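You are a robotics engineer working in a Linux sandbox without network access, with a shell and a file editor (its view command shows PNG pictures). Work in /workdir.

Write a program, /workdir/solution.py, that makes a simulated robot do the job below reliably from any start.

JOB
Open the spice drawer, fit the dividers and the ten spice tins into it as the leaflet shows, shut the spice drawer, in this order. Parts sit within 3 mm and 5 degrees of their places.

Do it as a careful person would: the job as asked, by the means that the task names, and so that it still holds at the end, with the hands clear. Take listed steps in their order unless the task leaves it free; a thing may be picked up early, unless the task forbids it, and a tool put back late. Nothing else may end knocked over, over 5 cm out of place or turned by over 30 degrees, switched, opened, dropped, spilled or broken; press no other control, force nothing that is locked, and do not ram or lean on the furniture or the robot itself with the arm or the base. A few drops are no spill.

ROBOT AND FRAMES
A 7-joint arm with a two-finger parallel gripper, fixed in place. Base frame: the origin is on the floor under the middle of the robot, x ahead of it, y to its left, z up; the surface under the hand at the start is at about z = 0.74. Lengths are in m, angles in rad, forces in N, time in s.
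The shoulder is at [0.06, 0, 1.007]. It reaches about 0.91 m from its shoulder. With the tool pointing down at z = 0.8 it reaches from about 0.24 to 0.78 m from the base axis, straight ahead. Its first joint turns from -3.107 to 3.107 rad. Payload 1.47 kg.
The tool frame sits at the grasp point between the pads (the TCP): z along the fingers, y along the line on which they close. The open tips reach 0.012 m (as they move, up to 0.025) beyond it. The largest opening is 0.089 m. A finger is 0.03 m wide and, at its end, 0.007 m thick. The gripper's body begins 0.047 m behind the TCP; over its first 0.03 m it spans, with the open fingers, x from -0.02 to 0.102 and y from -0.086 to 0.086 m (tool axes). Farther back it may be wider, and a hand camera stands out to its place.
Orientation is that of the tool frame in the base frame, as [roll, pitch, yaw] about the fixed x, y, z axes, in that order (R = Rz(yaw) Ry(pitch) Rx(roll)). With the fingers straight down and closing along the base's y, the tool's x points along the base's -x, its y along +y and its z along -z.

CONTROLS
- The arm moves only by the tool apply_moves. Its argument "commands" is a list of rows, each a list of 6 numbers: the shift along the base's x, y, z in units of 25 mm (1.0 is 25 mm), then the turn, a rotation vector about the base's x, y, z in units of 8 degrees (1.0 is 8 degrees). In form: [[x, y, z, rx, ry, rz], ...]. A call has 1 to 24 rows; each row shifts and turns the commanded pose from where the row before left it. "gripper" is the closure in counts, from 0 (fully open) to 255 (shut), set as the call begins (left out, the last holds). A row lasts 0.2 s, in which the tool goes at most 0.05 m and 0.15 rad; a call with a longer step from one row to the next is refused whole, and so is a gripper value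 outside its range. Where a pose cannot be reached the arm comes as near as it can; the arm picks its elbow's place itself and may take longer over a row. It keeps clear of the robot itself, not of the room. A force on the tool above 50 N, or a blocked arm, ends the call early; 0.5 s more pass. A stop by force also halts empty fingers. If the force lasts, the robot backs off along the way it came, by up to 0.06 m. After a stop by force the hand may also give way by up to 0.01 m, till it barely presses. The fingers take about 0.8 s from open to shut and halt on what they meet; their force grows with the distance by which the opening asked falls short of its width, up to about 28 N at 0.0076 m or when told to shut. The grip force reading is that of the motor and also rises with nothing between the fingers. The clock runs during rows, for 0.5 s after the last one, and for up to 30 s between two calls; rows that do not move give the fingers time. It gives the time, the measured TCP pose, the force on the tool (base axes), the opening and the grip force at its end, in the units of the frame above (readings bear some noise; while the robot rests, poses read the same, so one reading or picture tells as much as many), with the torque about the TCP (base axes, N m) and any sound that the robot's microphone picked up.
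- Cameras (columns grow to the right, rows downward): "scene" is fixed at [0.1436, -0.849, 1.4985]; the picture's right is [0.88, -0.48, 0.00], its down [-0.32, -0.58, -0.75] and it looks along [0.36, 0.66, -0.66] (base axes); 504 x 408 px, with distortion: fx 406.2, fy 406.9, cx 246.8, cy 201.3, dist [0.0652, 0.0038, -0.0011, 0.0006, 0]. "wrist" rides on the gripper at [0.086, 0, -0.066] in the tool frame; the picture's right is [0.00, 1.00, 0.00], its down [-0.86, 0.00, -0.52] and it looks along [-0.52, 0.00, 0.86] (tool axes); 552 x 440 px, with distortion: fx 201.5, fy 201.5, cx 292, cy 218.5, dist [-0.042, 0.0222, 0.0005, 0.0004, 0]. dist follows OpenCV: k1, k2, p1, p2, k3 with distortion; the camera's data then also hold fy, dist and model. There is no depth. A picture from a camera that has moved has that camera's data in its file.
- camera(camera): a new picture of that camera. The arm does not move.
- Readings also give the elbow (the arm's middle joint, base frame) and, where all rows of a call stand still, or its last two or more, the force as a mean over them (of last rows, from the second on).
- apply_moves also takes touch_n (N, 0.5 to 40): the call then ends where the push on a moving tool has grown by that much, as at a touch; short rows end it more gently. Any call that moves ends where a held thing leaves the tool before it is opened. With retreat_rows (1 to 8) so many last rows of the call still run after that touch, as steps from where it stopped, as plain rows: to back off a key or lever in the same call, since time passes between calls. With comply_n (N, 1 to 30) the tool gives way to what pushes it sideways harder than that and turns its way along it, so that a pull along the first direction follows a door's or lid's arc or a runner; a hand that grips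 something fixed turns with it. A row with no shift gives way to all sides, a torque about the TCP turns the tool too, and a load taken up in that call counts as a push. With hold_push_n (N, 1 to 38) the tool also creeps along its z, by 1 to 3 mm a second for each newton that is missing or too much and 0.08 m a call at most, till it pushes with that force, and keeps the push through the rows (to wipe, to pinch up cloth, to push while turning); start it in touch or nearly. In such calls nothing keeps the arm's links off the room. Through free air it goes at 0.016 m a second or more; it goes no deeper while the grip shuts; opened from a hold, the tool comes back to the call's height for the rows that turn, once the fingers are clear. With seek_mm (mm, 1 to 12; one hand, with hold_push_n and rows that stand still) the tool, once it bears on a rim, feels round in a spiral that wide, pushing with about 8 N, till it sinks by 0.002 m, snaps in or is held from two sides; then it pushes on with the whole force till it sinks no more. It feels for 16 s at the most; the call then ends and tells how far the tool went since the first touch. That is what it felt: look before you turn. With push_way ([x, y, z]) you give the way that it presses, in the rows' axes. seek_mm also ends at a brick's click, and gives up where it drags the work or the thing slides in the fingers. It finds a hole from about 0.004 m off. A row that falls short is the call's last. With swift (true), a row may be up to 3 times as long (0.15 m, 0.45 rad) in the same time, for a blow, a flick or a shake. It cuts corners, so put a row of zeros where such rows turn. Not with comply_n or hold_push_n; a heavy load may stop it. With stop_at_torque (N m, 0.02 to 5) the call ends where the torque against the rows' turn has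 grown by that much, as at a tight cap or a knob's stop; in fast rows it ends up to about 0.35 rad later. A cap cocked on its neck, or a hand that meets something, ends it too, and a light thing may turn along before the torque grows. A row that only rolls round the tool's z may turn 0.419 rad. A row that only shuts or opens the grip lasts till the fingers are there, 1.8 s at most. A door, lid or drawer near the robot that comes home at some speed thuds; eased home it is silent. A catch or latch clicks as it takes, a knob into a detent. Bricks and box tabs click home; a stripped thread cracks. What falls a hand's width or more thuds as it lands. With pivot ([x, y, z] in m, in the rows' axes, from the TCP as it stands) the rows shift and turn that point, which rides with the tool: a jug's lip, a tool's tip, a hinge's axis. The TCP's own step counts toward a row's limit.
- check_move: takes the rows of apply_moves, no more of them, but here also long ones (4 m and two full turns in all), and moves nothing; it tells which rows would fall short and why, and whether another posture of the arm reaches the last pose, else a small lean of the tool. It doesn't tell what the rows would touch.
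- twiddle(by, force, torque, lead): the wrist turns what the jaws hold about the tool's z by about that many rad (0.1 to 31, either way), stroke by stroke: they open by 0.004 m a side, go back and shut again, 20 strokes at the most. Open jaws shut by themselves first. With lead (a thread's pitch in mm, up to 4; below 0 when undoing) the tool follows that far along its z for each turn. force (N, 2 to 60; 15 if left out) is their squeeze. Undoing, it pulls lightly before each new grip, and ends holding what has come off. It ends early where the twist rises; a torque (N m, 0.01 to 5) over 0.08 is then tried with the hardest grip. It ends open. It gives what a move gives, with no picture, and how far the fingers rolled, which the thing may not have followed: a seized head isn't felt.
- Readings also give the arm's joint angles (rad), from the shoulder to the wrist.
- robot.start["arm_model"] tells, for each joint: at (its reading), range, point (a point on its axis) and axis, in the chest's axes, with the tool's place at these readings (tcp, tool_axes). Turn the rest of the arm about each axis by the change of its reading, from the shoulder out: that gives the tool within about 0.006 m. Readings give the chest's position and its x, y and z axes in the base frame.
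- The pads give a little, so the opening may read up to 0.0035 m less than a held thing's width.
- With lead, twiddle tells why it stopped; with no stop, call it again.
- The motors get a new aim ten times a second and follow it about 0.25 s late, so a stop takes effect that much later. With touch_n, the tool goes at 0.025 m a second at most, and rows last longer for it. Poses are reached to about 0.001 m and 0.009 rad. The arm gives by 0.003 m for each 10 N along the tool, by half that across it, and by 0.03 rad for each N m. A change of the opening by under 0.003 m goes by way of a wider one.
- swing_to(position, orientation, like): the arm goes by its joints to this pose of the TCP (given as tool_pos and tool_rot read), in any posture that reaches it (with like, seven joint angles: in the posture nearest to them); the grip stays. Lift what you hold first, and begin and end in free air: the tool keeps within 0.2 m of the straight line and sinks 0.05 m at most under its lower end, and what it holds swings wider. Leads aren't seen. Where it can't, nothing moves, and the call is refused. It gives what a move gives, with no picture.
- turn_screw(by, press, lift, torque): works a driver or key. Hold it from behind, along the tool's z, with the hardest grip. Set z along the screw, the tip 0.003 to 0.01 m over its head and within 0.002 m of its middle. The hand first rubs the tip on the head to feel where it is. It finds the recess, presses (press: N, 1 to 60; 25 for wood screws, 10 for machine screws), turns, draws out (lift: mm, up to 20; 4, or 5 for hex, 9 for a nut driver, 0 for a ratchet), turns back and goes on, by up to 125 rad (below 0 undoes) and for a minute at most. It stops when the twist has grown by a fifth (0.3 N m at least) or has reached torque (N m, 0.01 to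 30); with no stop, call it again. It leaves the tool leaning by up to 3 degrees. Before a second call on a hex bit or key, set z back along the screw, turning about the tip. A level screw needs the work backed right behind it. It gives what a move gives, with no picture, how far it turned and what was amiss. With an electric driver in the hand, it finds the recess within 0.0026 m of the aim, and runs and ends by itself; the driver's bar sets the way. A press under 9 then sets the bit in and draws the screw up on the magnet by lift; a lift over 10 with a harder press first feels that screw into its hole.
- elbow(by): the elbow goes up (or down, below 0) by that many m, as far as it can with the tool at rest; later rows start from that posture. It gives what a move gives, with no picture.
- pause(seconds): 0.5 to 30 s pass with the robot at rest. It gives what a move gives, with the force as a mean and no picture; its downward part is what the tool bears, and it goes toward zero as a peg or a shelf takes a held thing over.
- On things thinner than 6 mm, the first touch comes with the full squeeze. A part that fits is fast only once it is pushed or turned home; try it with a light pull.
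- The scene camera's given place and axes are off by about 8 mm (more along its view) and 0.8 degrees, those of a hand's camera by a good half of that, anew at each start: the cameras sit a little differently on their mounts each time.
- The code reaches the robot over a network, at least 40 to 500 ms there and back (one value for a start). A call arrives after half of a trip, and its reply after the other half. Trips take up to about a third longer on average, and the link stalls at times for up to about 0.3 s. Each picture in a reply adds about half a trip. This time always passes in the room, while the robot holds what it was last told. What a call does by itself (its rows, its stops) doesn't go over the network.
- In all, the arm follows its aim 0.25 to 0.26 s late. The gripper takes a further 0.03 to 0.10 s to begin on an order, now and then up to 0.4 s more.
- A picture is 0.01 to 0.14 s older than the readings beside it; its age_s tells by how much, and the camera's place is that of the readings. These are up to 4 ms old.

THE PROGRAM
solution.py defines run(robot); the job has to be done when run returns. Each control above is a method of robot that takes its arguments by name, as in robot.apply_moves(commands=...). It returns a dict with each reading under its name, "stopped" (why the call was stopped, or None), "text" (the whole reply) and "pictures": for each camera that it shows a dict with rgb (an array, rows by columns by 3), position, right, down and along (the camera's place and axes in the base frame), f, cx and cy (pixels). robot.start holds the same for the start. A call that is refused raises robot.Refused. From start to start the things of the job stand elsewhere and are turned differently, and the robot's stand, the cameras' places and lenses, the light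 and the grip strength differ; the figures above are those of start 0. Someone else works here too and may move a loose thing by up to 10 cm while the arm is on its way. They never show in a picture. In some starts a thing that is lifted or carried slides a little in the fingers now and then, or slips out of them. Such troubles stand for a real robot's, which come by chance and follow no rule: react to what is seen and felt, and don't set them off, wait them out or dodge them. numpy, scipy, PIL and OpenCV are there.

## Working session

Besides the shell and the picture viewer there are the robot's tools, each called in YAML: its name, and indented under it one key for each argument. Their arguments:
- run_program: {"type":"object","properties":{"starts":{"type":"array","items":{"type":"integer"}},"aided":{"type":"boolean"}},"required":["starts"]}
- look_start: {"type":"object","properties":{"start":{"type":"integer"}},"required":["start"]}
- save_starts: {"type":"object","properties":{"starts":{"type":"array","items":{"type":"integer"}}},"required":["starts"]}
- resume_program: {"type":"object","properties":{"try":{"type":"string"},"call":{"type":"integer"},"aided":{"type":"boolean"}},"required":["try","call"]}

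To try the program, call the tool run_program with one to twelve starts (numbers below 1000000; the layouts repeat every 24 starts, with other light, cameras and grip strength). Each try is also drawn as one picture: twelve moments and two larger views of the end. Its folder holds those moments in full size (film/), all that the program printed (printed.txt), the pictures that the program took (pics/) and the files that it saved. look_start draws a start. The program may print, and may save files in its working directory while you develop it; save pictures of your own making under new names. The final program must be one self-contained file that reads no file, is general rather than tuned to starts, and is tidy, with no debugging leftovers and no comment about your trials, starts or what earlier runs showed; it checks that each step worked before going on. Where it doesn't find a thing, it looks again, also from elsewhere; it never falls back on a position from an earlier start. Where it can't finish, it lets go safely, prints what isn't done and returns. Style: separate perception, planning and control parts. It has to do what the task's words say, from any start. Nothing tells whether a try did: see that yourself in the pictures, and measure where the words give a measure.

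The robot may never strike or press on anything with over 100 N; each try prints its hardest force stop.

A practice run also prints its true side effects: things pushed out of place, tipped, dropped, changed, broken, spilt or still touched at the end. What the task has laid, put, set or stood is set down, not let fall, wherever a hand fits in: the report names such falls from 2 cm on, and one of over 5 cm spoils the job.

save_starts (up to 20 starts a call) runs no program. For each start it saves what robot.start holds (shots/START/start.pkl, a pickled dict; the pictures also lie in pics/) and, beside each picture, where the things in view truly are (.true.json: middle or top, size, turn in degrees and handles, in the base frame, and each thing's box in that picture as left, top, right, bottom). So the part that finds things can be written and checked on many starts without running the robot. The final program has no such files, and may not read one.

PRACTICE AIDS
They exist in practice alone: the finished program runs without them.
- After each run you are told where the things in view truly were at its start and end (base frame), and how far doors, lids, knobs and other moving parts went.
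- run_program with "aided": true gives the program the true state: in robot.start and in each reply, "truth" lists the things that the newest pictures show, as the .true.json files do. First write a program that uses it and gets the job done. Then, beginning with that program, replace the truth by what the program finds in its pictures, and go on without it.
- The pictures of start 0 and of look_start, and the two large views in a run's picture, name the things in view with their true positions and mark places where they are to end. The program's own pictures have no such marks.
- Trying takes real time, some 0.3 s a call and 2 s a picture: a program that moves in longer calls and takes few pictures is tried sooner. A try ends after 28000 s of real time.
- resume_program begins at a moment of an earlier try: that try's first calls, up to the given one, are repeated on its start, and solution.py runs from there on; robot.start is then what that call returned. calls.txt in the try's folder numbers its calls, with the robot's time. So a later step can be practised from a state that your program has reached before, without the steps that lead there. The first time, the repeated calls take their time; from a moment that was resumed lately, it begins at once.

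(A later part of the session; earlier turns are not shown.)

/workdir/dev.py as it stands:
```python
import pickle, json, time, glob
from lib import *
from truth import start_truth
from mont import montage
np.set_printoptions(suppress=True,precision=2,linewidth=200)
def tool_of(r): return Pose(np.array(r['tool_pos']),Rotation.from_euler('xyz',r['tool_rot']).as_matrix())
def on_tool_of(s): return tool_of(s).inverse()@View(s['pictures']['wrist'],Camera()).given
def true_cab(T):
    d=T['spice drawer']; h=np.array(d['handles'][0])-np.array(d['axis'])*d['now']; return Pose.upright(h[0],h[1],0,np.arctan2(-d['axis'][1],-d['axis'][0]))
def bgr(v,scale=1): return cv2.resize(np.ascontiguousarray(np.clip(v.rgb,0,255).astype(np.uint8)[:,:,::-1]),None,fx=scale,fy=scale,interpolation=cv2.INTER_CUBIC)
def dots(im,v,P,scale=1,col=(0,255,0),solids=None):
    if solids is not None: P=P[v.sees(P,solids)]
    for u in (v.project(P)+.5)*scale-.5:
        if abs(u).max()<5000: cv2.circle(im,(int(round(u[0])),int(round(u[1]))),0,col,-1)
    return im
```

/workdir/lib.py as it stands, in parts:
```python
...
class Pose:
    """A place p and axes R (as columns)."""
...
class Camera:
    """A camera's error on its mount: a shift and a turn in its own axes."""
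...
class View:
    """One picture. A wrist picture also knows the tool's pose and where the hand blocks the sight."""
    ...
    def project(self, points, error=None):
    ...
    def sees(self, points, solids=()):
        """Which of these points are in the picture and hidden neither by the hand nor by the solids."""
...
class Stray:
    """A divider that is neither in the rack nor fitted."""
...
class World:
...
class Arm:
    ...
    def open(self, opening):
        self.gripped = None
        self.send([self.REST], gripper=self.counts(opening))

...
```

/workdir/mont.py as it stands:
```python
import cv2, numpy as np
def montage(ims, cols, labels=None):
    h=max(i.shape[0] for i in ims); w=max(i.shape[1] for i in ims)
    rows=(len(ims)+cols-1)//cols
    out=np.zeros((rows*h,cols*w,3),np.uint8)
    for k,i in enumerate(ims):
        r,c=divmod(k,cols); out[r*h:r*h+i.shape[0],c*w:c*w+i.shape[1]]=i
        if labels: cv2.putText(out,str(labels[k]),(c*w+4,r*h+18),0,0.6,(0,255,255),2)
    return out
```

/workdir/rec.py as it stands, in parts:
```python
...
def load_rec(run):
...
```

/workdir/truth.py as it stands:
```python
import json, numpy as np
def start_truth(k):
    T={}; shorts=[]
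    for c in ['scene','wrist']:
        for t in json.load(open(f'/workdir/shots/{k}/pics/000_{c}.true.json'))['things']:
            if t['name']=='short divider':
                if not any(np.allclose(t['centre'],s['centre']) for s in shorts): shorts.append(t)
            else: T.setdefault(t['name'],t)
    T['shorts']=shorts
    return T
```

```bash
cd /workdir && sed -n 300,600p src/e_job.py
```

```text
        place = standing_place(world, length, held)
        tool = place @ held.inverse()
        self.travel(tool.shifted(0.035 * Z), load=divider_solid(held, length).surface())
        arm.move([tool.shifted(-0.02 * Z)], 0.003, touch=6)
        arm.open(THICK + 0.005)
        arm.open(DIVIDER_RELEASE)
        self.rise(0.02, arm.SLOW)
        world.strays.append(Stray(place, length))

    def turn_up(self, held, length):
        """Lay a divider that is held flat on the drawer's front and grip its upper edge; gives its pose in the tool's frame."""
        arm, world = self.arm, self.world
        place = ledge_place(world, length, held)
        tool = place @ held.inverse()
        self.travel(tool.shifted(0.025 * Z), load=divider_solid(held, length).surface())
        arm.move([tool.shifted(0.008 * Z)], 0.004, touch=3)
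        arm.settle(tool.at_height(arm.pose.p[2]), 0.001)
        arm.move([arm.aim.at_height(tool.p[2] - 0.008)], arm.CREEP, touch=3)
        arm.open(FLAT_OPENING)
        self.rise(0.03, arm.SLOW)
        grasp = ledge_grasp(world, place)
        self.travel(grasp.nudged((0, 0, -0.04, 0, 0, 0)))
        arm.move([grasp], 0.004, touch=3)
        arm.settle(grasp, 0.001)
        if not arm.squeeze(THICK):
            arm.open(FLAT_OPENING)
            arm.move([grasp.nudged((0, 0, -0.04, 0, 0, 0))], arm.SLOW)
            raise Slipped
        self.rise(0.03, arm.SLOW)
        return Pose((tip_reach(THICK) - 0.01 + HIGH / 2) * Z, np.diag([-1.0, 1.0, -1.0]))

    def take_fallen(self, stray, grasp, width, opening):
        """Pick up a divider that lies or leans, and stand it up."""
        arm, world = self.arm, self.world
        before = grasp.nudged((0, 0, -0.05, 0, 0, 0))
        self.travel(before, opening)
        votes = wood_silhouette(arm.look(), world.white, world.backdrop([stray])).votes_for(divider_solid(stray.pose, stray.length))
        if votes.sum() > 0.3 * np.abs(votes).sum():
            arm.move([grasp.nudged((0, 0, -0.012, 0, 0, 0))], arm.SLOW, touch=3)
            arm.settle(grasp.nudged((0, 0, -0.012, 0, 0, 0)), 0.001, tries=3)
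            arm.move([grasp.nudged((0, 0, 0.008 if width == HIGH else 0, 0, 0, 0))], 0.003, touch=3)
            if grasp.local(arm.pose.p)[2] > (0 if width == HIGH else -0.006) and arm.squeeze(width):
                held = squared_up(arm.pose.inverse() @ stray.pose, width)
                world.strays.remove(stray)
                self.rise(0.03, arm.SLOW)
                self.stand_divider(self.turn_up(held, stray.length) if width == HIGH else held, stray.length)
                return
            arm.open(opening)
            arm.move([before], arm.SLOW)
        self.find_stray(stray)

    def take_stray(self, stray):
        """Grip a loose divider that stands upright; gives its pose in the tool's frame, or None."""
        world, expected = self.world, Pose.upright(*stray.pose.p, stray.pose.yaw)
        planned = divider_grasp(expected, stray.length, world.obstacles([stray]))
        self.travel(planned.shifted(HOVER * Z), DIVIDER_OPENING)
        held = self.take_standing(planned, expected, stray.length, self.arm.look(), [stray])
        if held is None:
            self.find_stray(stray)
        else:
            world.strays.remove(stray)
            self.rise(0.025, self.arm.SLOW)
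        return held

    def fetch_divider(self, length):
        """Get a divider of this length into the hand, or else come a step nearer to that; gives its pose in the tool's frame, or None."""
        world = self.world
        for stray in (stray for stray in world.strays if stray.length == length):
            if is_standing(stray.pose) and divider_grasp(stray.pose, length, world.obstacles([stray])):
                return self.take_stray(stray)
            plan = plan_stray_grasp(world, stray)
            if plan is not None:
                return self.take_fallen(stray, *plan)
        for slot in sorted(world.racked, reverse=True):
            if world.racked[slot] == length and racked_grasp(world, slot):
                return self.take_racked(slot)
        raise Unfinished("a divider cannot be grasped")

    def see_held_divider(self, held, length):
        view = self.arm.look()
        pose, fit = fit_held(wood_view(view, self.world.white), view.tool @ held, partial(divider_outline, length),
                             partial(divider_solid, length=length), edge_on=length == SHORT)
        self.check_slide(view, [divider_solid(pose, length)])
        return view.tool.inverse() @ pose if fit.support > 0.6 else held

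    def ease_in(self, held):
        """Work the held divider down past the tray's rim, giving way wherever it catches; tells whether it is through."""
        arm, step = self.arm, -0.0007 * Z
        for _ in range(28):
            arm.move([arm.aim.shifted(step)], dwell=2)
            pose = arm.pose @ held
            foot, along = pose.world(-HIGH / 2 * Z), pose.R[:, 0]
            if foot[2] < TRAY_TOP - 0.008:
                return True
            tipping = np.cross(along, Z) @ (arm.torque + np.cross(arm.pose.p - foot, arm.force))
            caught = np.sign(tipping) if abs(tipping) > 0.06 else 0
            load = max(abs(tipping) / 0.12, arm.force[2] / 3)
            step = 0.0002 * np.clip(arm.force, -5, 5) * (1, 1, 0) - 0.0005 * caught * along - 0.0015 * np.clip(1.5 - load, -0.5, 1) * Z
        return False

    def insert_divider(self, index, held):
        """Bring the held divider into its guides and down to the tray's floor; tells whether it got there."""
        arm, world = self.arm, self.world
        length = divider_places(world.drawer)[index][1]

        def tool_for(foot):
            return divider_places(world.drawer)[index][0].at_height(foot + HIGH / 2) @ held.inverse()

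        for _ in range(3):
            self.travel(tool_for(PANEL_Z[1] + 0.012), load=divider_solid(held, length).surface())
            held = self.see_held_divider(held, length)
            arm.move([tool_for(TRAY_TOP + 0.011)], touch=3)
            arm.move([tool_for(TRAY_TOP - 0.009)], 0.0009, touch=1.8)
            if self.ease_in(held):
                for _ in range(3):
                    arm.move([arm.aim.at_height(tool_for(TRAY_FLOOR - 0.004).p[2])], 0.003, touch=7)
                    if arm.pose.p[2] < tool_for(TRAY_FLOOR + 0.012).p[2]:
                        return True
            arm.move([arm.aim.at_height(tool_for(TRAY_TOP + 0.012).p[2])], arm.SLOW)
        return False

    def press_home(self, place):
        """Press a divider down with the shut fingertips; tells whether its top then is at its height."""
        arm = self.arm
        tool = hand_pose(place.p + (HIGH / 2 + tip_reach(0)) * Z, place.yaw)
        self.travel(tool.shifted(0.025 * Z), 0.0)
        for _ in range(3):
            arm.move([tool.shifted(-0.006 * Z)], 0.004, touch=8)
            miss = arm.pose.p[2] - tool.p[2]
            self.rise(0.012)
            if abs(miss) < 0.002:
                break
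        self.rise(0.03)
        return abs(miss) < 0.002

    def fit_divider(self, index):
        arm, world = self.arm, self.world
        for stray in world.strays:
            self.find_stray(stray)
        for _ in range(14):
            self.keep_drawer_open()
            place, length = divider_places(world.drawer)[index]
            placed = [stray for stray in world.strays if stray.length == length and sits_in(stray.pose, place)]
            try:
                if not placed:
                    held = self.fetch_divider(length)
                    if held is not None and self.insert_divider(index, held):
                        arm.open(DIVIDER_RELEASE)
                        self.rise(0.03)
                        world.strays.append(Stray(divider_places(world.drawer)[index][0], length))
                    elif held is not None:
                        self.stand_divider(held, length)
                elif self.press_home(place):
                    world.strays.remove(placed[0])
                    world.fitted.add(index)
                    return
                else:
                    self.find_stray(placed[0])
            except Slipped:
                stray = Stray(Pose.upright(*arm.pose.p[:2], RACK_TOP), length)
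                self.find_stray(stray)
                world.strays.append(stray)
        raise Unfinished("a divider could not be fitted")

    # ---- The tins ----

    def take_tin(self, name, choose_grasp):
        """Follow a tin to where it is now and grip it; gives its pose in the tool's frame, or None if no grasp suits."""
        arm, world = self.arm, self.world
        for _ in range(8):
            planned, expected = choose_grasp(world, name), world.tins[name]
            if planned is None:
                return None
            opening = TIN_RELEASE if world.in_tray(name) else TIN_OPENING
            self.travel(planned.shifted(HOVER * Z), opening)
            if not self.spot_tin(name, 0.15):
                self.find_tins(self.loose_tins())
                self.travel(planned.shifted(HOVER * Z), opening)
            moved = world.tins[name].p - expected.p
            if np.linalg.norm(moved) > 0.006:
                continue
            if self.take(planned.shifted(moved), 2 * TIN_RADIUS, opening):
                return arm.pose.inverse() @ Pose.upright(*world.tins[name].p, hand_angles(arm.pose)[0])
            self.find_tins(self.loose_tins())
        raise Unfinished(f"the {name} tin could not be gripped")

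    def set_tin_down(self, name, tool, held, tolerance):
        """Lower the held tin till it stands and let go; tells whether it reached the height of its place."""
        arm = self.arm
        if not arm.move([tool.shifted(0.004 * Z)], touch=3):
            arm.move([tool.shifted(-0.004 * Z)], arm.CREEP, touch=2.5)
        if arm.pose.p[2] > tool.p[2] + 0.014:
            return False
        arm.settle(tool.at_height(arm.pose.p[2] + 0.0005), tolerance, held.world([(0, 0, -TIN_HEIGHT / 2)]))
        self.world.tins[name] = Pose.upright(*(arm.pose @ held).p[:2], (tool @ held).p[2])
        arm.open(TIN_RELEASE)
        self.rise(0.016, 0.004)
        self.rise(HOVER - 0.016)
        return True

    def park_tin(self, name):
        """Move a tin to a free place on the table, if the hand can get at it."""
        world = self.world
        held = self.take_tin(name, any_tin_grasp)
        try:
            while held is not None:
                tool = plan_parking(world, name, held)
                if tool is None:
                    raise Unfinished(f"there is no room for the {name} tin")
                self.travel(tool.shifted(0.025 * Z), load=tin_solid(held).surface(), without=[name])
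                if self.set_tin_down(name, tool, held, 0.002):
                    return
                self.find_tins([other for other in self.loose_tins() if other != name])
        except Slipped:
            self.find_tins(self.loose_tins(), self.look_round(self.arm.pose.at_height(TRAY_FLOOR).p))

    def place_tin(self, name, cell, held):
        arm, world = self.arm, self.world
        if self.tin_miss(name, cell) < 0.009 and self.set_tin_down(name, cell_place(world.drawer, cell) @ held.inverse(), held, 0.001):
            return
        above = cell_place(world.drawer, cell).at_height(PANEL_Z[1] + TIN_HEIGHT / 2)
        self.travel(above @ held.inverse(), load=tin_solid(held).surface(), without=[name])
        for attempt in range(3):
            view = arm.look()
            pose, fit = fit_held(view, view.tool @ held, tin_outline)
            slid = (view.tool @ held).local(pose.world(-TIN_HEIGHT / 2 * Z))[:2]
            if fit.support > 0.5 and (attempt or np.linalg.norm(slid) > 0.005):
                held = view.tool.inverse() @ pose
            self.check_slide(view, [tin_solid(pose)])
            tool = cell_place(world.drawer, cell) @ held.inverse()
            arm.move([tool.shifted(0.052 * Z)])
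            if self.set_tin_down(name, tool, held, 0.001):
                return
            arm.move([above @ held.inverse()])
        raise Unfinished(f"the {name} tin does not go into its cell")

    def tin_miss(self, name, cell):
        return np.linalg.norm(self.world.tins[name].p - cell_place(self.world.drawer, cell).p)

    def fit_tin(self, name, cell):
        world = self.world
        for _ in range(8):
            self.keep_drawer_open()
            held = self.take_tin(name, upright_tin_grasp)
            if held is None:
                self.park_tin(name)
                continue
            try:
                self.place_tin(name, cell, held)
            except Slipped:
                self.find_tins(self.loose_tins(), self.look_round(self.arm.pose.at_height(TRAY_FLOOR).p))
                continue
            if self.spot_tin(name, 0.045) and self.tin_miss(name, cell) < 0.0018:
                return
        raise Unfinished(f"the {name} tin could not be fitted")

    # ---- The whole ----

    def survey(self):
        self.find_cabinet()
        self.read_leaflet()
        if self.world.rack is None:
            self.find_rack()
        views = [self.look_from(*spot) for spot in TIN_VIEWS]
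        self.shut_views += views
        self.refine_cabinet()
        self.find_tins(list(TIN_COLOURS), views)

    def fit_dividers(self):
        for index in range(5):
            self.fit_divider(index)

    def fit_tins(self):
        for cell, name in enumerate(self.plan):
            self.fit_tin(name, cell)

    def withdraw(self):
        """Set down whatever is still held, and take the hand away."""
        arm = self.arm
        if arm.gripped:
            width, arm.gripped = arm.gripped, None
            arm.move([arm.pose.at_height(TABLE_Z + 0.03)], touch=3)
            arm.open(width + 0.01)
        arm.move([drawn_in(arm.pose.at_height(max(arm.pose.p[2], 1.03)))])


def run(robot):
    job = Job(robot)
    steps = [("look over the table", job.survey), ("clear the drawer's way", job.make_way), ("open the drawer", job.open_drawer),
             ("fit the dividers", job.fit_dividers), ("fit the tins", job.fit_tins), ("shut the drawer", job.shut_drawer),
             ("put the rack back", job.return_rack)]
    try:
        while steps:
            steps[0][1]()
            print("Done:", steps.pop(0)[0])
    except (Unfinished, robot.Refused) as trouble:
        print(f"Stopped, as {trouble}. Not done:", "; ".join(step for step, _ in steps))
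    job.withdraw()
```

```bash
cd /workdir && cat slips.py | head -40; cat t43.py; cat rec.py; cat fin.py; ls runs | wc -l; ls
```

```text
from rec import *
import sys
for run in sys.argv[1:]:
    R=load_rec(run); held=None; nl=0
    for i,(n,k,r) in enumerate(R):
        if n!='apply_moves' or 'truth' not in r: continue
        tool=tool_of(r); T=[t for t in r['truth'] if 'tin' in t['name'] or 'divider' in t['name']]
        if k.get('gripper')==255:
            held=None
            if T and r['width']>0.003:
                t=min(T,key=lambda t:np.linalg.norm(tool.p-t['centre']))
                if np.linalg.norm(tool.p-t['centre'])<0.08: held=(t['name'],tool.local(t['centre']),r['time'],tool.p[2],np.array(t['centre'])); nl+=1; last=held[1]
            continue
        if 'gripper' in k: held=None
        if held:
            c=[t for t in T if t['name']==held[0]]
            if not c: continue
            t=min(c,key=lambda t:np.linalg.norm(tool.world(last)-t['centre']) if r['width']>0.002 else np.linalg.norm(held[4]-t['centre'])); q=tool.local(t['centre'])
            if np.linalg.norm(q-last)>0.0025 or r['width']<0.002:
                print(run,i,held[0],'lift#',nl,'dt %.1f'%(r['time']-held[2]),'rows',len(k['commands']),'dz %.0f'%((tool.p[2]-held[3])*1e3),'slide',(q-held[1])*1e3,'tilt',t.get('tilt'),'w',r['width'],(r['stopped'] or '')[:45], 'landed',(t['centre']-held[4])*1e3 if r['width']<0.002 else '')
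            last=q
            if r['width']<0.002: held=None
    print(run,'grips',nl)
from rec import *
import ast, os, sys, solution
def state_of(run,n): return solution.unplain(ast.literal_eval(open(f'runs/{run}/state_{n}.txt').read()))
def mk(x):
    if isinstance(x,solution.Pose): return Pose(x.p,x.R)
    if isinstance(x,dict): return {k:mk(v) for k,v in x.items()}
    return x
ims=[]
for run,n,length in (('011_start94',83,SHORT),('012_start35',99,LONG),('012_start30',179,SHORT)):
    R=load_rec(run)
    n0=max(k for k in [int(f[6:-4]) for f in os.listdir(f'runs/{run}') if f.startswith('state_')] if k<n)
    st=mk(state_of(run,n0)); cam=Camera(); cam.error=st['error']; w=World(**st['world']); del w.racked[max(w.racked)]
    idx=[i for i in range(n,len(R)) if R[i][0]=='camera'][:4]
    V=[View(R[i][2]['pictures']['wrist'],cam,st['on_tool'],R[i-1][2]['width']) for i in idx]
    print(run,idx,[v.eye for v in V])
    t0=time.time()
    back=furniture_solids(w.cabinet,w.slide)+[table_solid(w.cabinet),rack_solid(w.rack)]
    alike=w.rack_solids()[1:]+w.fitted_solids()+w.tin_solids()+surroundings(w.cabinet)
    p=locate_fallen_divider(V,w.rack.p,length,w.white,back,alike)
    print(time.time()-t0, p and (p.p, p.R))
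    print([t for t in R[idx[0]][2]['truth'] if 'divider' in t['name'] and t['tilt']>3])
    for v in V[:2]:
        s=Silhouette(v,woodiness(cv2.GaussianBlur(v.rgb,(0,0),0.6),w.white),back,alike)
        im=bgr(v)
        if p: dots(im,v,divider_solid(p,length).surface(0.05))
        ims+=[im,cv2.cvtColor(((s.votes.reshape(v.usable.shape)+1)*127).astype(np.uint8),cv2.COLOR_GRAY2BGR)]
cv2.imwrite('o.png',cv2.resize(montage(ims,4),None,fx=.8,fy=.8,interpolation=cv2.INTER_AREA))
from dev import *
def load_rec(run):
    out=[]
    with open(f'runs/{run}/rec.pkl','rb') as f:
        while True:
            try: n,k,r=pickle.load(f)
            except EOFError: break
            if r.get('pictures'):
                r['pictures']={c:{**p,'rgb':cv2.imdecode(p['rgb'],1)} for c,p in r['pictures'].items()}
            out.append((n,k,r))
    return out
import sys,re,numpy as np
from lib import *
for f in sys.argv[1:]:
    L=[l for l in open(f+'/dev.txt') if l.startswith('FINAL')]
    if not L: continue
    D=Pose.upright(0,0); out=[]; names=list(TIN_COLOURS)
    for l in L[-15:]:
        m=re.match(r'FINAL (.*) \[(.*)\] (\S+) (\S+)',l); p=np.array(m[2].split(),float)
        if 'tin' in m[1]: e=p-cell_place(D,names.index(m[1][:-4])).p*1e3
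        else: e=min((p-q.p*1e3 for q,_ in divider_places(D)),key=np.linalg.norm)
        out.append(f"{m[1][:3]}({e[0]:.1f},{e[1]:.1f},{e[2]:.0f};{m[3]})")
    print(f[-8:],len(L),' '.join(out))
37
build.sh
calib_sift.py
dev.py
dimfit.py
ed.py
exp
explib.py
fin.py
fit22.pkl
geo.py
head.py
kin.py
lib.py
m1.png
m1.txt
m2.txt
mock.py
mockA.txt
mockB.txt
mont.py
moved.py
none.txt
o.png
ov.py
pics
rec.py
replay007.py
runs
shots
show.py
slips.py
solution.py
src
src_012
start0
t1.py
t10.py
t11.py
t2.py
t20.py
t21.py
t22.py
t23.py
t24.py
t25.py
t3.py
t30.py
t31.py
t32.py
t33.py
t4.py
t40.py
t41.py
t42.py
t43.py
t5.py
t6.py
t7.py
t8.py
t9.py
truth.py
```

```bash
cd /workdir && python fin.py runs/013_start10 runs/013_start21 runs/013_start1 runs/013_start2 2>&1 | cut -c1-400 | head -40
```

```text
_start10 15 lon(0.1,0.6,0;0) sho(0.2,0.3,0;0) sho(0.1,0.5,0;0) sho(0.1,0.7,0;0) sho(0.0,0.9,0;0) pap(-1.1,0.2,0;0) bas(-0.1,1.4,0;0) sal(0.8,0.6,0;0) sum(-0.2,0.8,0;0) cur(-0.2,-1.0,0;0) pop(-0.5,0.2,0;0) tur(-0.5,-0.6,0;0) pep(0.3,-0.4,0;0) min(0.3,-0.2,0;0) cin(0.2,-0.0,0;0)
```

```bash
cd /workdir && python slips.py runs/012_start* runs/011* 2>&1 | grep -v "slide" | head -20;  python slips.py runs/012_start* runs/011* 2>&1 | grep landed | cut -c1-230 | head -50
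```

```text
Traceback (most recent call last):
  File "/workdir/slips.py", line 4, in <module>
    R=load_rec(run); held=None; nl=0
  File "/workdir/rec.py", line 4, in load_rec
    with open(f'runs/{run}/rec.pkl','rb') as f:
         ~~~~^^^^^^^^^^^^^^^^^^^^^^^^^^^^
FileNotFoundError: [Errno 2] No such file or directory: 'runs/runs/012_start118/rec.pkl'
```

```bash
cd /workdir && python slips.py $(cd runs; ls -d 012_* 011_* 010_*) 2>&1 | grep -v "landed $" | cut -c1-230 | head -50
```

```text
010_start22 83 short divider lift# 3 dt 1.2 rows 3 dz 25 slide [-1.64 -0.41 24.76] tilt 0 w 0.0  landed [-1.  0.  0.]
010_start22 grips 3
010_start46 grips 1
011_start22 82 short divider lift# 3 dt 1.3 rows 3 dz 27 slide [-9.11 -1.55 27.39] tilt 0 w 0.0  landed [-10.   1.   0.]
011_start22 grips 15
011_start46 205 basil tin lift# 9 dt 2.1 rows 18 dz 127 slide [  4.04  31.61 126.63] tilt 0 w 0.0 stopped in row 7: the held thing left the too landed [-27.  -1.   0.]
011_start46 221 basil tin lift# 10 dt 2.0 rows 18 dz 127 slide [ 21.58  -4.49 126.48] tilt 0 w 0.0001 stopped in row 7: the held thing left the too landed [14.  1.  0.]
011_start46 grips 16
011_start70 grips 1
011_start94 83 short divider lift# 3 dt 2.7 rows 15 dz 75 slide [ 1.95  6.41 80.53] tilt 90 w 0.0 stopped in row 4: the held thing left the too landed [ 5. -7. -5.]
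011_start94 grips 3
012_start118 grips 16
012_start24 grips 23
012_start28 grips 19
012_start30 179 short divider lift# 8 dt 3.7 rows 17 dz 119 slide [-37.64 -56.08 119.65] tilt 7 w 0.0002 stopped in row 8: the held thing left the too landed [-28. -48.  -1.]
012_start30 grips 8
012_start32 grips 22
012_start33 grips 5
012_start35 99 long divider lift# 6 dt 3.3 rows 19 dz 128 slide [ -5.79 -24.65 133.6 ] tilt 90 w 0.0 stopped in row 7: the held thing left the too landed [  1. -18.  -5.]
012_start35 grips 6
012_start37 60 sumac tin lift# 4 dt 2.8 rows 24 dz 126 slide [-23.84   8.84 125.87] tilt 0 w 0.0002 stopped in row 9: the held thing left the too landed [-4. 11.  0.]
012_start37 grips 5
012_start39 grips 10
012_start42 41 curry tin lift# 3 dt 3.7 rows 16 dz 127 slide [-139.84  -20.74  126.71] tilt 0 w 0.0001 stopped in row 14: the held thing left the to landed [35. 84.  0.]
012_start42 55 basil tin lift# 4 dt 2.2 rows 6 dz 26 slide [ -4.44 -15.29  25.72] tilt 0 w 0.0001  landed [ 11. -33.   0.]
012_start42 78 turmeric tin lift# 6 dt 3.6 rows 15 dz 33 slide [-10.02 -38.17  31.95] tilt 0 w 0.0002 stopped in row 13: the held thing left the to landed [-41.  15.   0.]
012_start42 grips 10
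012_start44 grips 3
012_start47 grips 20
```

```bash
cd /workdir && cat dev.py && for s in 3 5 14 16 17 19 7 12; do echo "== $s"; grep -E "DROP|locate_fallen|plan_stray|fit_standing|> fit_divider" runs/013_start$s/dev.txt | tail -7 | cut -c1-210; ls runs/013_start$s/state_* | sed 's/.*state_//' | sort -n | tail -2 | tr '\n' ' '; done
```

```text
import pickle, json, time, glob
from lib import *
from truth import start_truth
from mont import montage
np.set_printoptions(suppress=True,precision=2,linewidth=200)
def tool_of(r): return Pose(np.array(r['tool_pos']),Rotation.from_euler('xyz',r['tool_rot']).as_matrix())
def on_tool_of(s): return tool_of(s).inverse()@View(s['pictures']['wrist'],Camera()).given
def true_cab(T):
    d=T['spice drawer']; h=np.array(d['handles'][0])-np.array(d['axis'])*d['now']; return Pose.upright(h[0],h[1],0,np.arctan2(-d['axis'][1],-d['axis'][0]))
def bgr(v,scale=1): return cv2.resize(np.ascontiguousarray(np.clip(v.rgb,0,255).astype(np.uint8)[:,:,::-1]),None,fx=scale,fy=scale,interpolation=cv2.INTER_CUBIC)
def dots(im,v,P,scale=1,col=(0,255,0),solids=None):
    if solids is not None: P=P[v.sees(P,solids)]
    for u in (v.project(P)+.5)*scale-.5:
        if abs(u).max()<5000: cv2.circle(im,(int(round(u[0])),int(round(u[1]))),0,col,-1)
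    return im
== 3
  > fit_divider 2 #171
          = fit_standing_divider moved [-0.1  0.4  0. ] -0.1 sup 0.81 err[-0.2 -0.2  0. ] (0.1s)
DROP at [433.2 417.2 896.8] after 6
      = locate_fallen_divider P[429.6 448.4 765.1]y153.5 z-row [-5.7 36.2 93. ] err[-1.4  0.4 -2.9] true [(-27.0, 24, [0.748, 0.787])] (4.3s)
      = plan_stray_grasp P[431.3 455.7 796.4]y-26.5 in part [ 0.   4.6 31.8] lean [-1.5 -2.9  0. ] (0.006, 0.028) (1.4s)
          = locate_fallen_divider P[430.6 449.6 769.5]y154.1 z-row [-1.6 17.8 98.4] err[-1.4  0.6  1.5] true [(-26.0, 10, [0.748, 0.788])] (5.0s)
      = plan_stray_grasp None (1.9s)
182.txt 196.txt == 5
DROP at [469.5 112.1 854.2] after 2
      = locate_fallen_divider P[511.8 111.9 783.7]y0.2 z-row [-1.9 -7.2 99.7] err[ 4.8 -0.1  1.7] true [(0.0, 0, [0.762, 0.802])] (4.1s)
      = plan_stray_grasp None (0.9s)
          = fit_standing_divider moved [-4.8  0.3  0. ] -0.1 sup 1.00 err[0.  0.2 1.7] (0.1s)
  > fit_divider 3 #274
      = locate_fallen_divider P[493.6 400.3 767.8]y7.2 z-row [ 0.7 12.3 99.2] err[-0.4  0.3 -0.2] true [(7.0, 10, [0.748, 0.788])] (3.8s)
      = plan_stray_grasp None (0.8s)
245.txt 274.txt == 14
      = plan_stray_grasp P[100.2 578.1 788.9]y38.8 in part [  0.  -24.9   0.6] lean [ 0.4 -0.5  0. ] (0.04, 0.052) (0.1s)
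          = fit_standing_divider moved [2.5 0.1 0. ] -0.1 sup 0.79 err[0.2 0.5 0. ] (0.1s)
  > fit_divider 4 #295
          = fit_standing_divider moved [ 0. -0.  0.] 0.0 sup 0.85 err[-0.9 -0.4  0. ] (0.1s)
DROP at [218.6 433.  898.8] after 7
      = locate_fallen_divider P[202.5 449.  759.3]y35.9 z-row [ 3.6  0.  99.9] err[ 1.5  0.  -0.7] true [(36.0, 0, [0.74, 0.78])] (4.9s)
      = plan_stray_grasp None (0.9s)
295.txt 305.txt == 16
      = plan_stray_grasp None (1.0s)
      = plan_stray_grasp P[553.5 335.8 788.9]y7.4 in part [  0.  -24.9   0.1] lean [ 0.1 -0.6  0. ] (0.04, 0.052) (0.1s)
      = plan_stray_grasp None (1.0s)
          = fit_standing_divider moved [-0.2  0.2  0. ] -0.1 sup 0.82 err[-0.4 -0.5  0. ] (0.1s)
  > fit_divider 3 #276
      = locate_fallen_divider P[534.8 247.4 763.2]y4.1 z-row [ 0.4 -5.  99.9] err[0.8 0.4 3.2] true [(5.0, 0, [0.74, 0.78])] (3.7s)
      = plan_stray_grasp None (0.7s)
227.txt 276.txt == 17
          = fit_standing_divider moved [1.  0.6 0. ] -0.1 sup 0.97 err[-0.3 -0.3  0. ] (0.1s)
  > fit_divider 2 #211
          = fit_standing_divider moved [-0.   0.4  0. ] 0.1 sup 0.87 err[ 0.1 -0.5  0. ] (0.1s)
DROP at [533.2  82.  914.7] after 9
      = locate_fallen_divider P[532.4 159.5 800. ]y58.2 z-row [-68.9  66.9  27.9] err[-0.6 -0.5  1. ] true [(58.0, 107, [0.75, 0.848])] (4.8s)
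      = locate_fallen_divider P[532.4 159.7 800.7]y-122.6 z-row [ 67.9  66.9 -30.1] err[-0.6 -0.3  1.7] true [(58.0, 107, [0.75, 0.848])] (4.8s)
      = plan_stray_grasp None (0.7s)
211.txt 221.txt == 19
      = plan_stray_grasp None (0.8s)
          = fit_standing_divider moved [-0.1  0.1  0. ] -0.1 sup 0.99 err[0.2 0.4 0. ] (0.1s)
  > fit_divider 3 #223
      = locate_fallen_divider None (4.7s)
      = locate_fallen_divider P[150.7 489.7 766.4]y-142.9 z-row [-18.1  33.4  92.5] err[-0.3 -0.3 -0.6] true [(37.0, 22, [0.74, 0.794])] (4.8s)
      = locate_fallen_divider P[150.7 489.4 767.5]y36.1 z-row [ 12.3 -37.8  91.7] err[-0.3 -0.6  0.5] true [(37.0, 22, [0.74, 0.794])] (4.7s)
      = plan_stray_grasp None (0.9s)
191.txt 223.txt == 7
  > fit_divider 4 #277
      = locate_fallen_divider P[128.7 584.4 762.8]y67.6 z-row [ 2.  99.5 10. ] err[-0.3  0.4 -0.2] true [(67.0, 90, [0.76, 0.766])] (4.8s)
      = plan_stray_grasp P[127.4 584.4 787.6]y67.6 in part [ 0.  24.8  1.3] lean [ 0.2 -2.5  0. ] (0.04, 0.052) (0.1s)
          = fit_standing_divider moved [2.1 1.4 0. ] 0.1 sup 0.96 err[-1.1 -0.   0. ] (0.1s)
      = locate_fallen_divider P[473.3 298.5 787.3]y-42.5 z-row [ 40.1 -90.9  11.2] err[-1.7 -1.5 -1.7] true [(-44.0, 90, [0.762, 0.815])] (5.2s)
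      = locate_fallen_divider P[474.8 299.9 787.8]y-43.7 z-row [41.4 90.9 -5.7] err[-0.2 -0.1 -1.2] true [(-44.0, 90, [0.762, 0.815])] (4.7s)
      = plan_stray_grasp None (1.2s)
277.txt 415.txt == 12
DROP at [505.6 429.3 916.4] after 5
      = locate_fallen_divider P[504.2 474.8 762.9]y8.6 z-row [  0.5 100.    2.5] err[-0.8 -0.2 -0.1] true [(9.0, 90, [0.76, 0.766])] (5.2s)
      = plan_stray_grasp P[415.1 461.3 787.3]y8.6 in part [-90.   24.9   0.5] lean [ 0.  -0.3  0. ] (0.04, 0.052) (0.3s)
      = locate_fallen_divider None (7.3s)
      = locate_fallen_divider None (1.9s)
      = locate_fallen_divider None (1.6s)
      = locate_fallen_divider None (1.4s)
106.txt 130.txt 
```

```bash
cd /workdir && cat > st.py <<'E'
from rec import *
import ast, os, sys
def unplain(x):
    if isinstance(x, list): return [unplain(v) for v in x]
    if isinstance(x, tuple) and x and x[0] == 'Stray': return Stray(unplain(x[1]), x[2])
    if isinstance(x, tuple) and x and x[0] == 'Pose': return Pose(np.array(x[1]), np.array(x[2]))
    if isinstance(x, tuple) and x and x[0] == 'array': return np.array(x[1])
    if isinstance(x, dict): return {k: unplain(v) for k, v in x.items()}
    return x
def states(run): return sorted(int(f[6:-4]) for f in os.listdir(f'runs/{run}') if f.startswith('state_'))
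def state(run,n=None):
    n=max(k for k in states(run) if n is None or k<=n)
    st=unplain(ast.literal_eval(open(f'runs/{run}/state_{n}.txt').read())); st['w']=World(**{k:v for k,v in st['world'].items() if k in World.__dataclass_fields__}); cam=Camera(); cam.error=st['error']; st['cam']=cam
    return st
def views(R,st,idx):
    out=[]
    for i in idx:
        w=next(R[j][2]['width'] for j in range(i,-1,-1) if 'width' in R[j][2])
        out.append(View(R[i][2]['pictures']['wrist'],st['cam'],st['on_tool'],w))
    return out
def cams(R,after=0): return [i for i in range(after,len(R)) if R[i][0]=='camera' and 'wrist' in R[i][2]['pictures']]
def crop(v,p,r=90,s=2):
    u=np.round(v.project(p)).astype(int); im=cv2.copyMakeBorder(bgr(v),r,r,r,r,cv2.BORDER_CONSTANT)
    u=np.clip(u,0,[im.shape[1]-2*r-1,im.shape[0]-2*r-1])
    return cv2.resize(im[u[1]:u[1]+2*r,u[0]:u[0]+2*r],None,fx=s,fy=s,interpolation=cv2.INTER_CUBIC)
E
cat > t50.py <<'E'
from st import *
ims=[]
for s,p,n in ((3,(430,449,769),196),(5,(493,400,768),274),(14,(202,449,760),305),(16,(535,247,763),276),(17,(532,160,800),221),(19,(150,489,767),223),(7,(474,300,788),415),(12,(410,39,800),130)):
    run=f'013_start{s}'; R=load_rec(run); st=state(run); I=cams(R,n)
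    I=I[-3:] if s not in (12,) else I[:3]
    V=views(R,st,I); p=np.array(p)/1e3
    ims+=[crop(v,p,80 if s!=12 else 160,1.6 if s!=12 else 0.8) for v in V]
cv2.imwrite('o.png',montage(ims,6))
E
python t50.py
```

```text
(no output)
```

View /workdir/o.png

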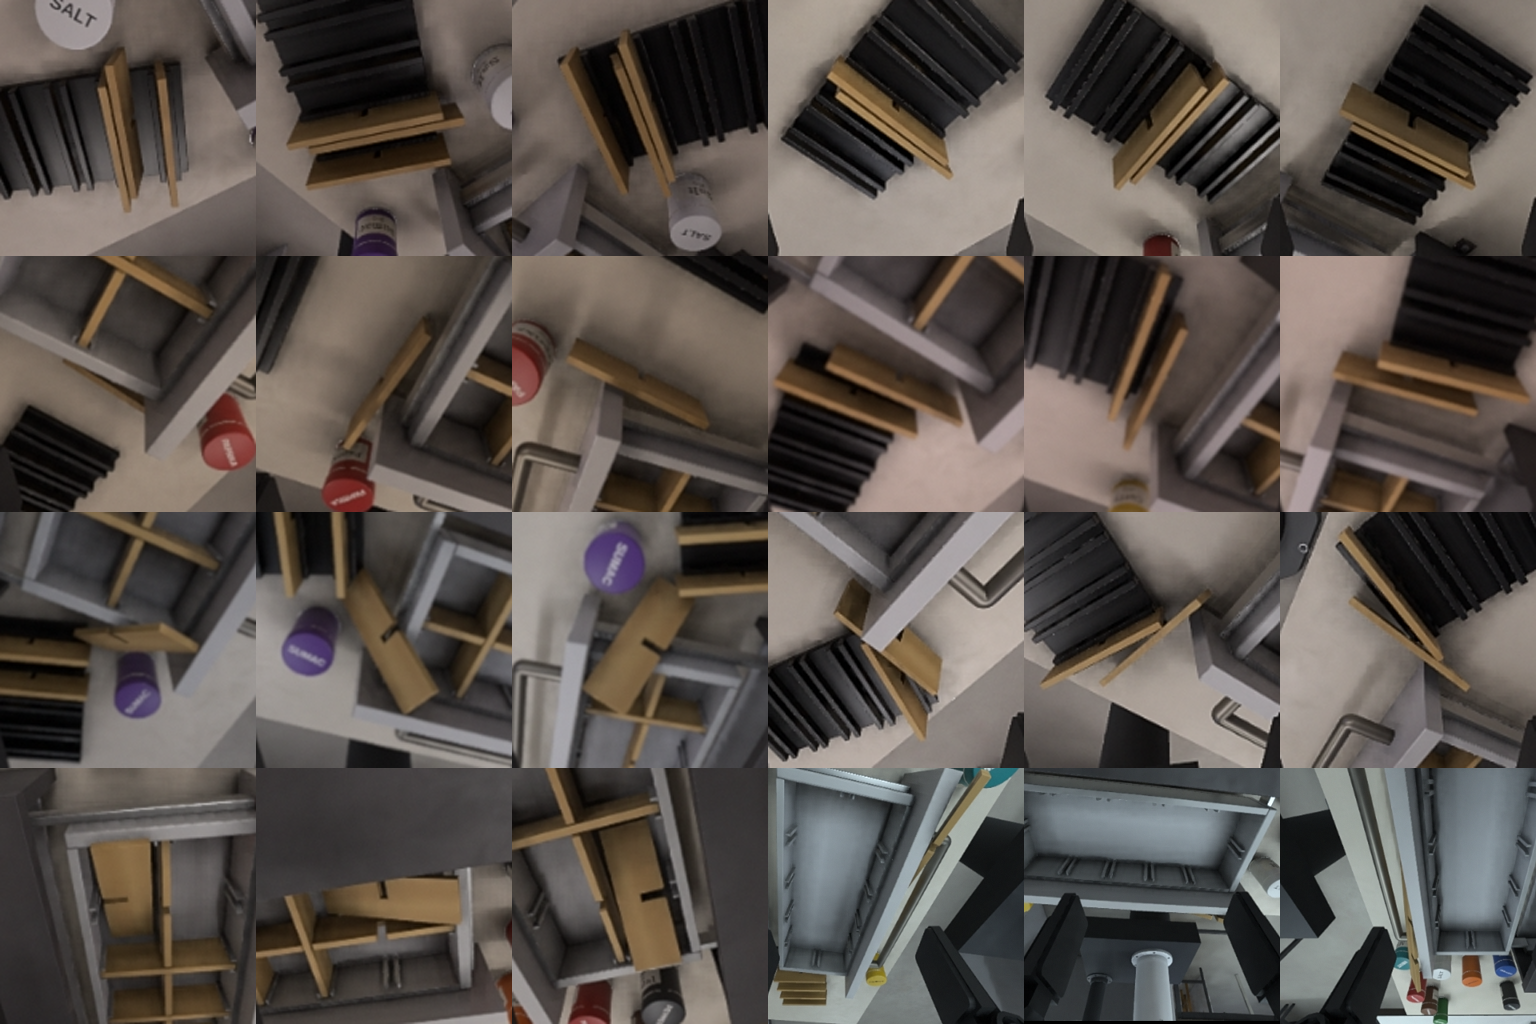

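```bash
cd /workdir && cat > t51.py <<'E'
from st import *
ims=[]
for s,name in ((1,'paprika'),(21,'cinnamon'),(2,'basil')):
    run=f'013_start{s}'; R=load_rec(run); st=state(run); 
    T=[t for r in R[-40:] for t in r[2].get('truth',[]) if name in t['name']][-1]; print(T)
    p=np.array(T['centre']); I=cams(R,st['n']-8); V=views(R,st,I)
    V=sorted([v for v in V if v.sees(p[None])[0]],key=lambda v:np.linalg.norm(v.eye-p))[:5]
    ims+=[crop(v,p,48,3) for v in V]
cv2.imwrite('o.png',montage(ims,5))
E
python t51.py; grep -A14 "> turn_up" runs/013_start12/dev.txt | cut -c1-220 | tail -15; grep -n -E "DROP|> turn_up|> stand_div|> insert|> take_|> find_stray" runs/013_start7/dev.txt | tail -12 | cut -c1-150
```

```text
{'name': 'paprika tin', 'centre': [0.474, -0.132, 0.762], 'size': [0.046, 0.046, 0.06], 'yaw': 9.0, 'tilt': 90, 'foot_top_z': [0.736, 0.789]}
{'name': 'cinnamon tin', 'centre': [0.564, -0.145, 0.763], 'size': [0.046, 0.046, 0.06], 'yaw': 48.0, 'tilt': 90, 'foot_top_z': [0.736, 0.789]}
{'name': 'basil tin', 'centre': [0.588, 0.1, 0.792], 'size': [0.046, 0.046, 0.06], 'yaw': -23.0, 'tilt': 0, 'foot_top_z': [0.762, 0.822]}
        > turn_up P[89.7 -0.  19.3]y-0.0 0.3130 #119
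          #120 t247 to [434.1 -43.3 885.2] err [-0.2 -1.2  0.7] [ 0.1 -0.2 -0. ] F[0.07, -0.37, -0.55] T[-0.05, 0.02, 0.0] w39.4 q3 -0.45 q7 -1.59 long divider in tool [91.4  0.  19.2] tilt 90 
          #121 t248 to [434.1 -43.3 868.2] err [2.  1.3 0.9] [ 0.1 -0.2 -0. ] F[-0.5, 0.1, -0.6] T[-0.04, 0.01, -0.02] w39.4 q3 -0.45 q7 -1.60 long divider in tool [90.9 -0.2 19.4] tilt 90 
          #122 t249 to [434.1 -43.3 869.1] err [-0.1  0.6  0.4] [ 0.1 -0.2 -0. ] F[-0.5, 0.1, -0.5] T[-0.07, -0.03, 0.02] w39.4 q3 -0.45 q7 -1.60 long divider in tool [90.6 -0.  18.8] tilt 90 
          #123 t251 to [434.1 -43.2 852.2] err [-0.2  0.6  7.3] [ 0.2 -0.2 -0. ] F[-0.1, 0.6, 1.0] T[0.06, -0.01, -0.01] w39.4 q3 -0.46 q7 -1.61 long divider in tool [90.5  0.1 19. ] tilt 90 STOP row 7: the force on the 
          #125 t254 to [434.1 -43.1 889.5] err [-0.2  1.3  1.5] [ 0.2 -0.2 -0. ] F[0.2, 0.5, 0.9] T[0.01, 0.01, -0.01] w51.7 q3 -0.44 q7 -1.59 
          #126 t256 to [486.1  46.5 886.2] err [-0.9  0.6  1.1] [-0.   0.2 -0. ] F[-0.4, -0.7, 0.2] T[0.03, 0.02, -0.04] w51.7 q3 -0.30 q7 -1.62 
          #127 t259 to [453.3  46.5 863.2] err [-0.7 -0.5 -0.2] [-0.   0.2 -0. ] F[0.7, -0.9, 0.3] T[0.01, 0.0, 0.0] w51.7 q3 -0.33 q7 -1.64 
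          #130 t263 to [486.1  46.5 886.2] err [-0.5  0.3 -1.5] [-0.   0.1 -0. ] F[0.6, 0.7, 0.5] T[0.01, -0.02, 0.02] w52.2 q3 -0.32 q7 -1.63 
    > find_stray SP[485.6  46.8 760. ]y0.0 #130
      > look_round . #130
        #132 t271 to [495.4  -2.2 930. ] err [-0.7  0.8  0.7] [-0.1  0.  -0.1] F[0.12, -0.52, 0.24] T[0.01, -0.01, -0.02] w88.9 q3 -0.88 q7 1.46 
        #134 t274 to [535.3  52.3 930. ] err [-0.3  1.1 -0.4] [-0.1 -0.   0. ] F[0.1, 1.0, -0.8] T[0.0, 0.0, 0.0] w88.9 q3 -0.81 q7 -0.06 
        #136 t278 to [484.5  96.8 930. ] err [-0.7  0.8  0. ] [-0.1 -0.1 -0. ] F[-0.35, 0.27, -0.23] T[-0.01, -0.03, -0.01] w88.9 q3 -0.69 q7 -1.31 
      < look_round [.,.,.]
382:      > take_racked 1 #255
387:        > take_standing P[140.3 553.5 796.7]y67.1 P[152.3 582.  768. ]y67.1 0.1210 . #257
397:    > insert_divider 3 P[31.3 -0.6 29.1]y-180.0 #261
424:    > find_stray SP[128.5 584.7 763.2]y68.1 #277
433:      > take_fallen SP[128.7 584.4 762.8]y67.6 P[127.4 584.4 787.6]y67.6 0.0400 0.0520 #283
441:        > turn_up P[ 0.5  0.  22.8]y0.0 0.1210 #292
450:        > stand_divider P[ 0.   0.  34.7]y180.0 0.1210 #302
455:      > take_stray SP[468.3 409.5 874. ]y135.1 #307
457:        > take_standing P[446.4 431.4 902.7]y-44.9 P[468.3 409.5 874. ]y135.1 0.1210 . [SP[468.3 409.5 874. ]y135.1] #309
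467:    > insert_divider 4 P[29.8 -0.4 28.6]y-180.0 #313
589:    > stand_divider P[29.8 -0.4 28.6]y-180.0 0.1210 #412
592:    > find_stray SP[489.8 391.5 760. ]y0.0 #415
```

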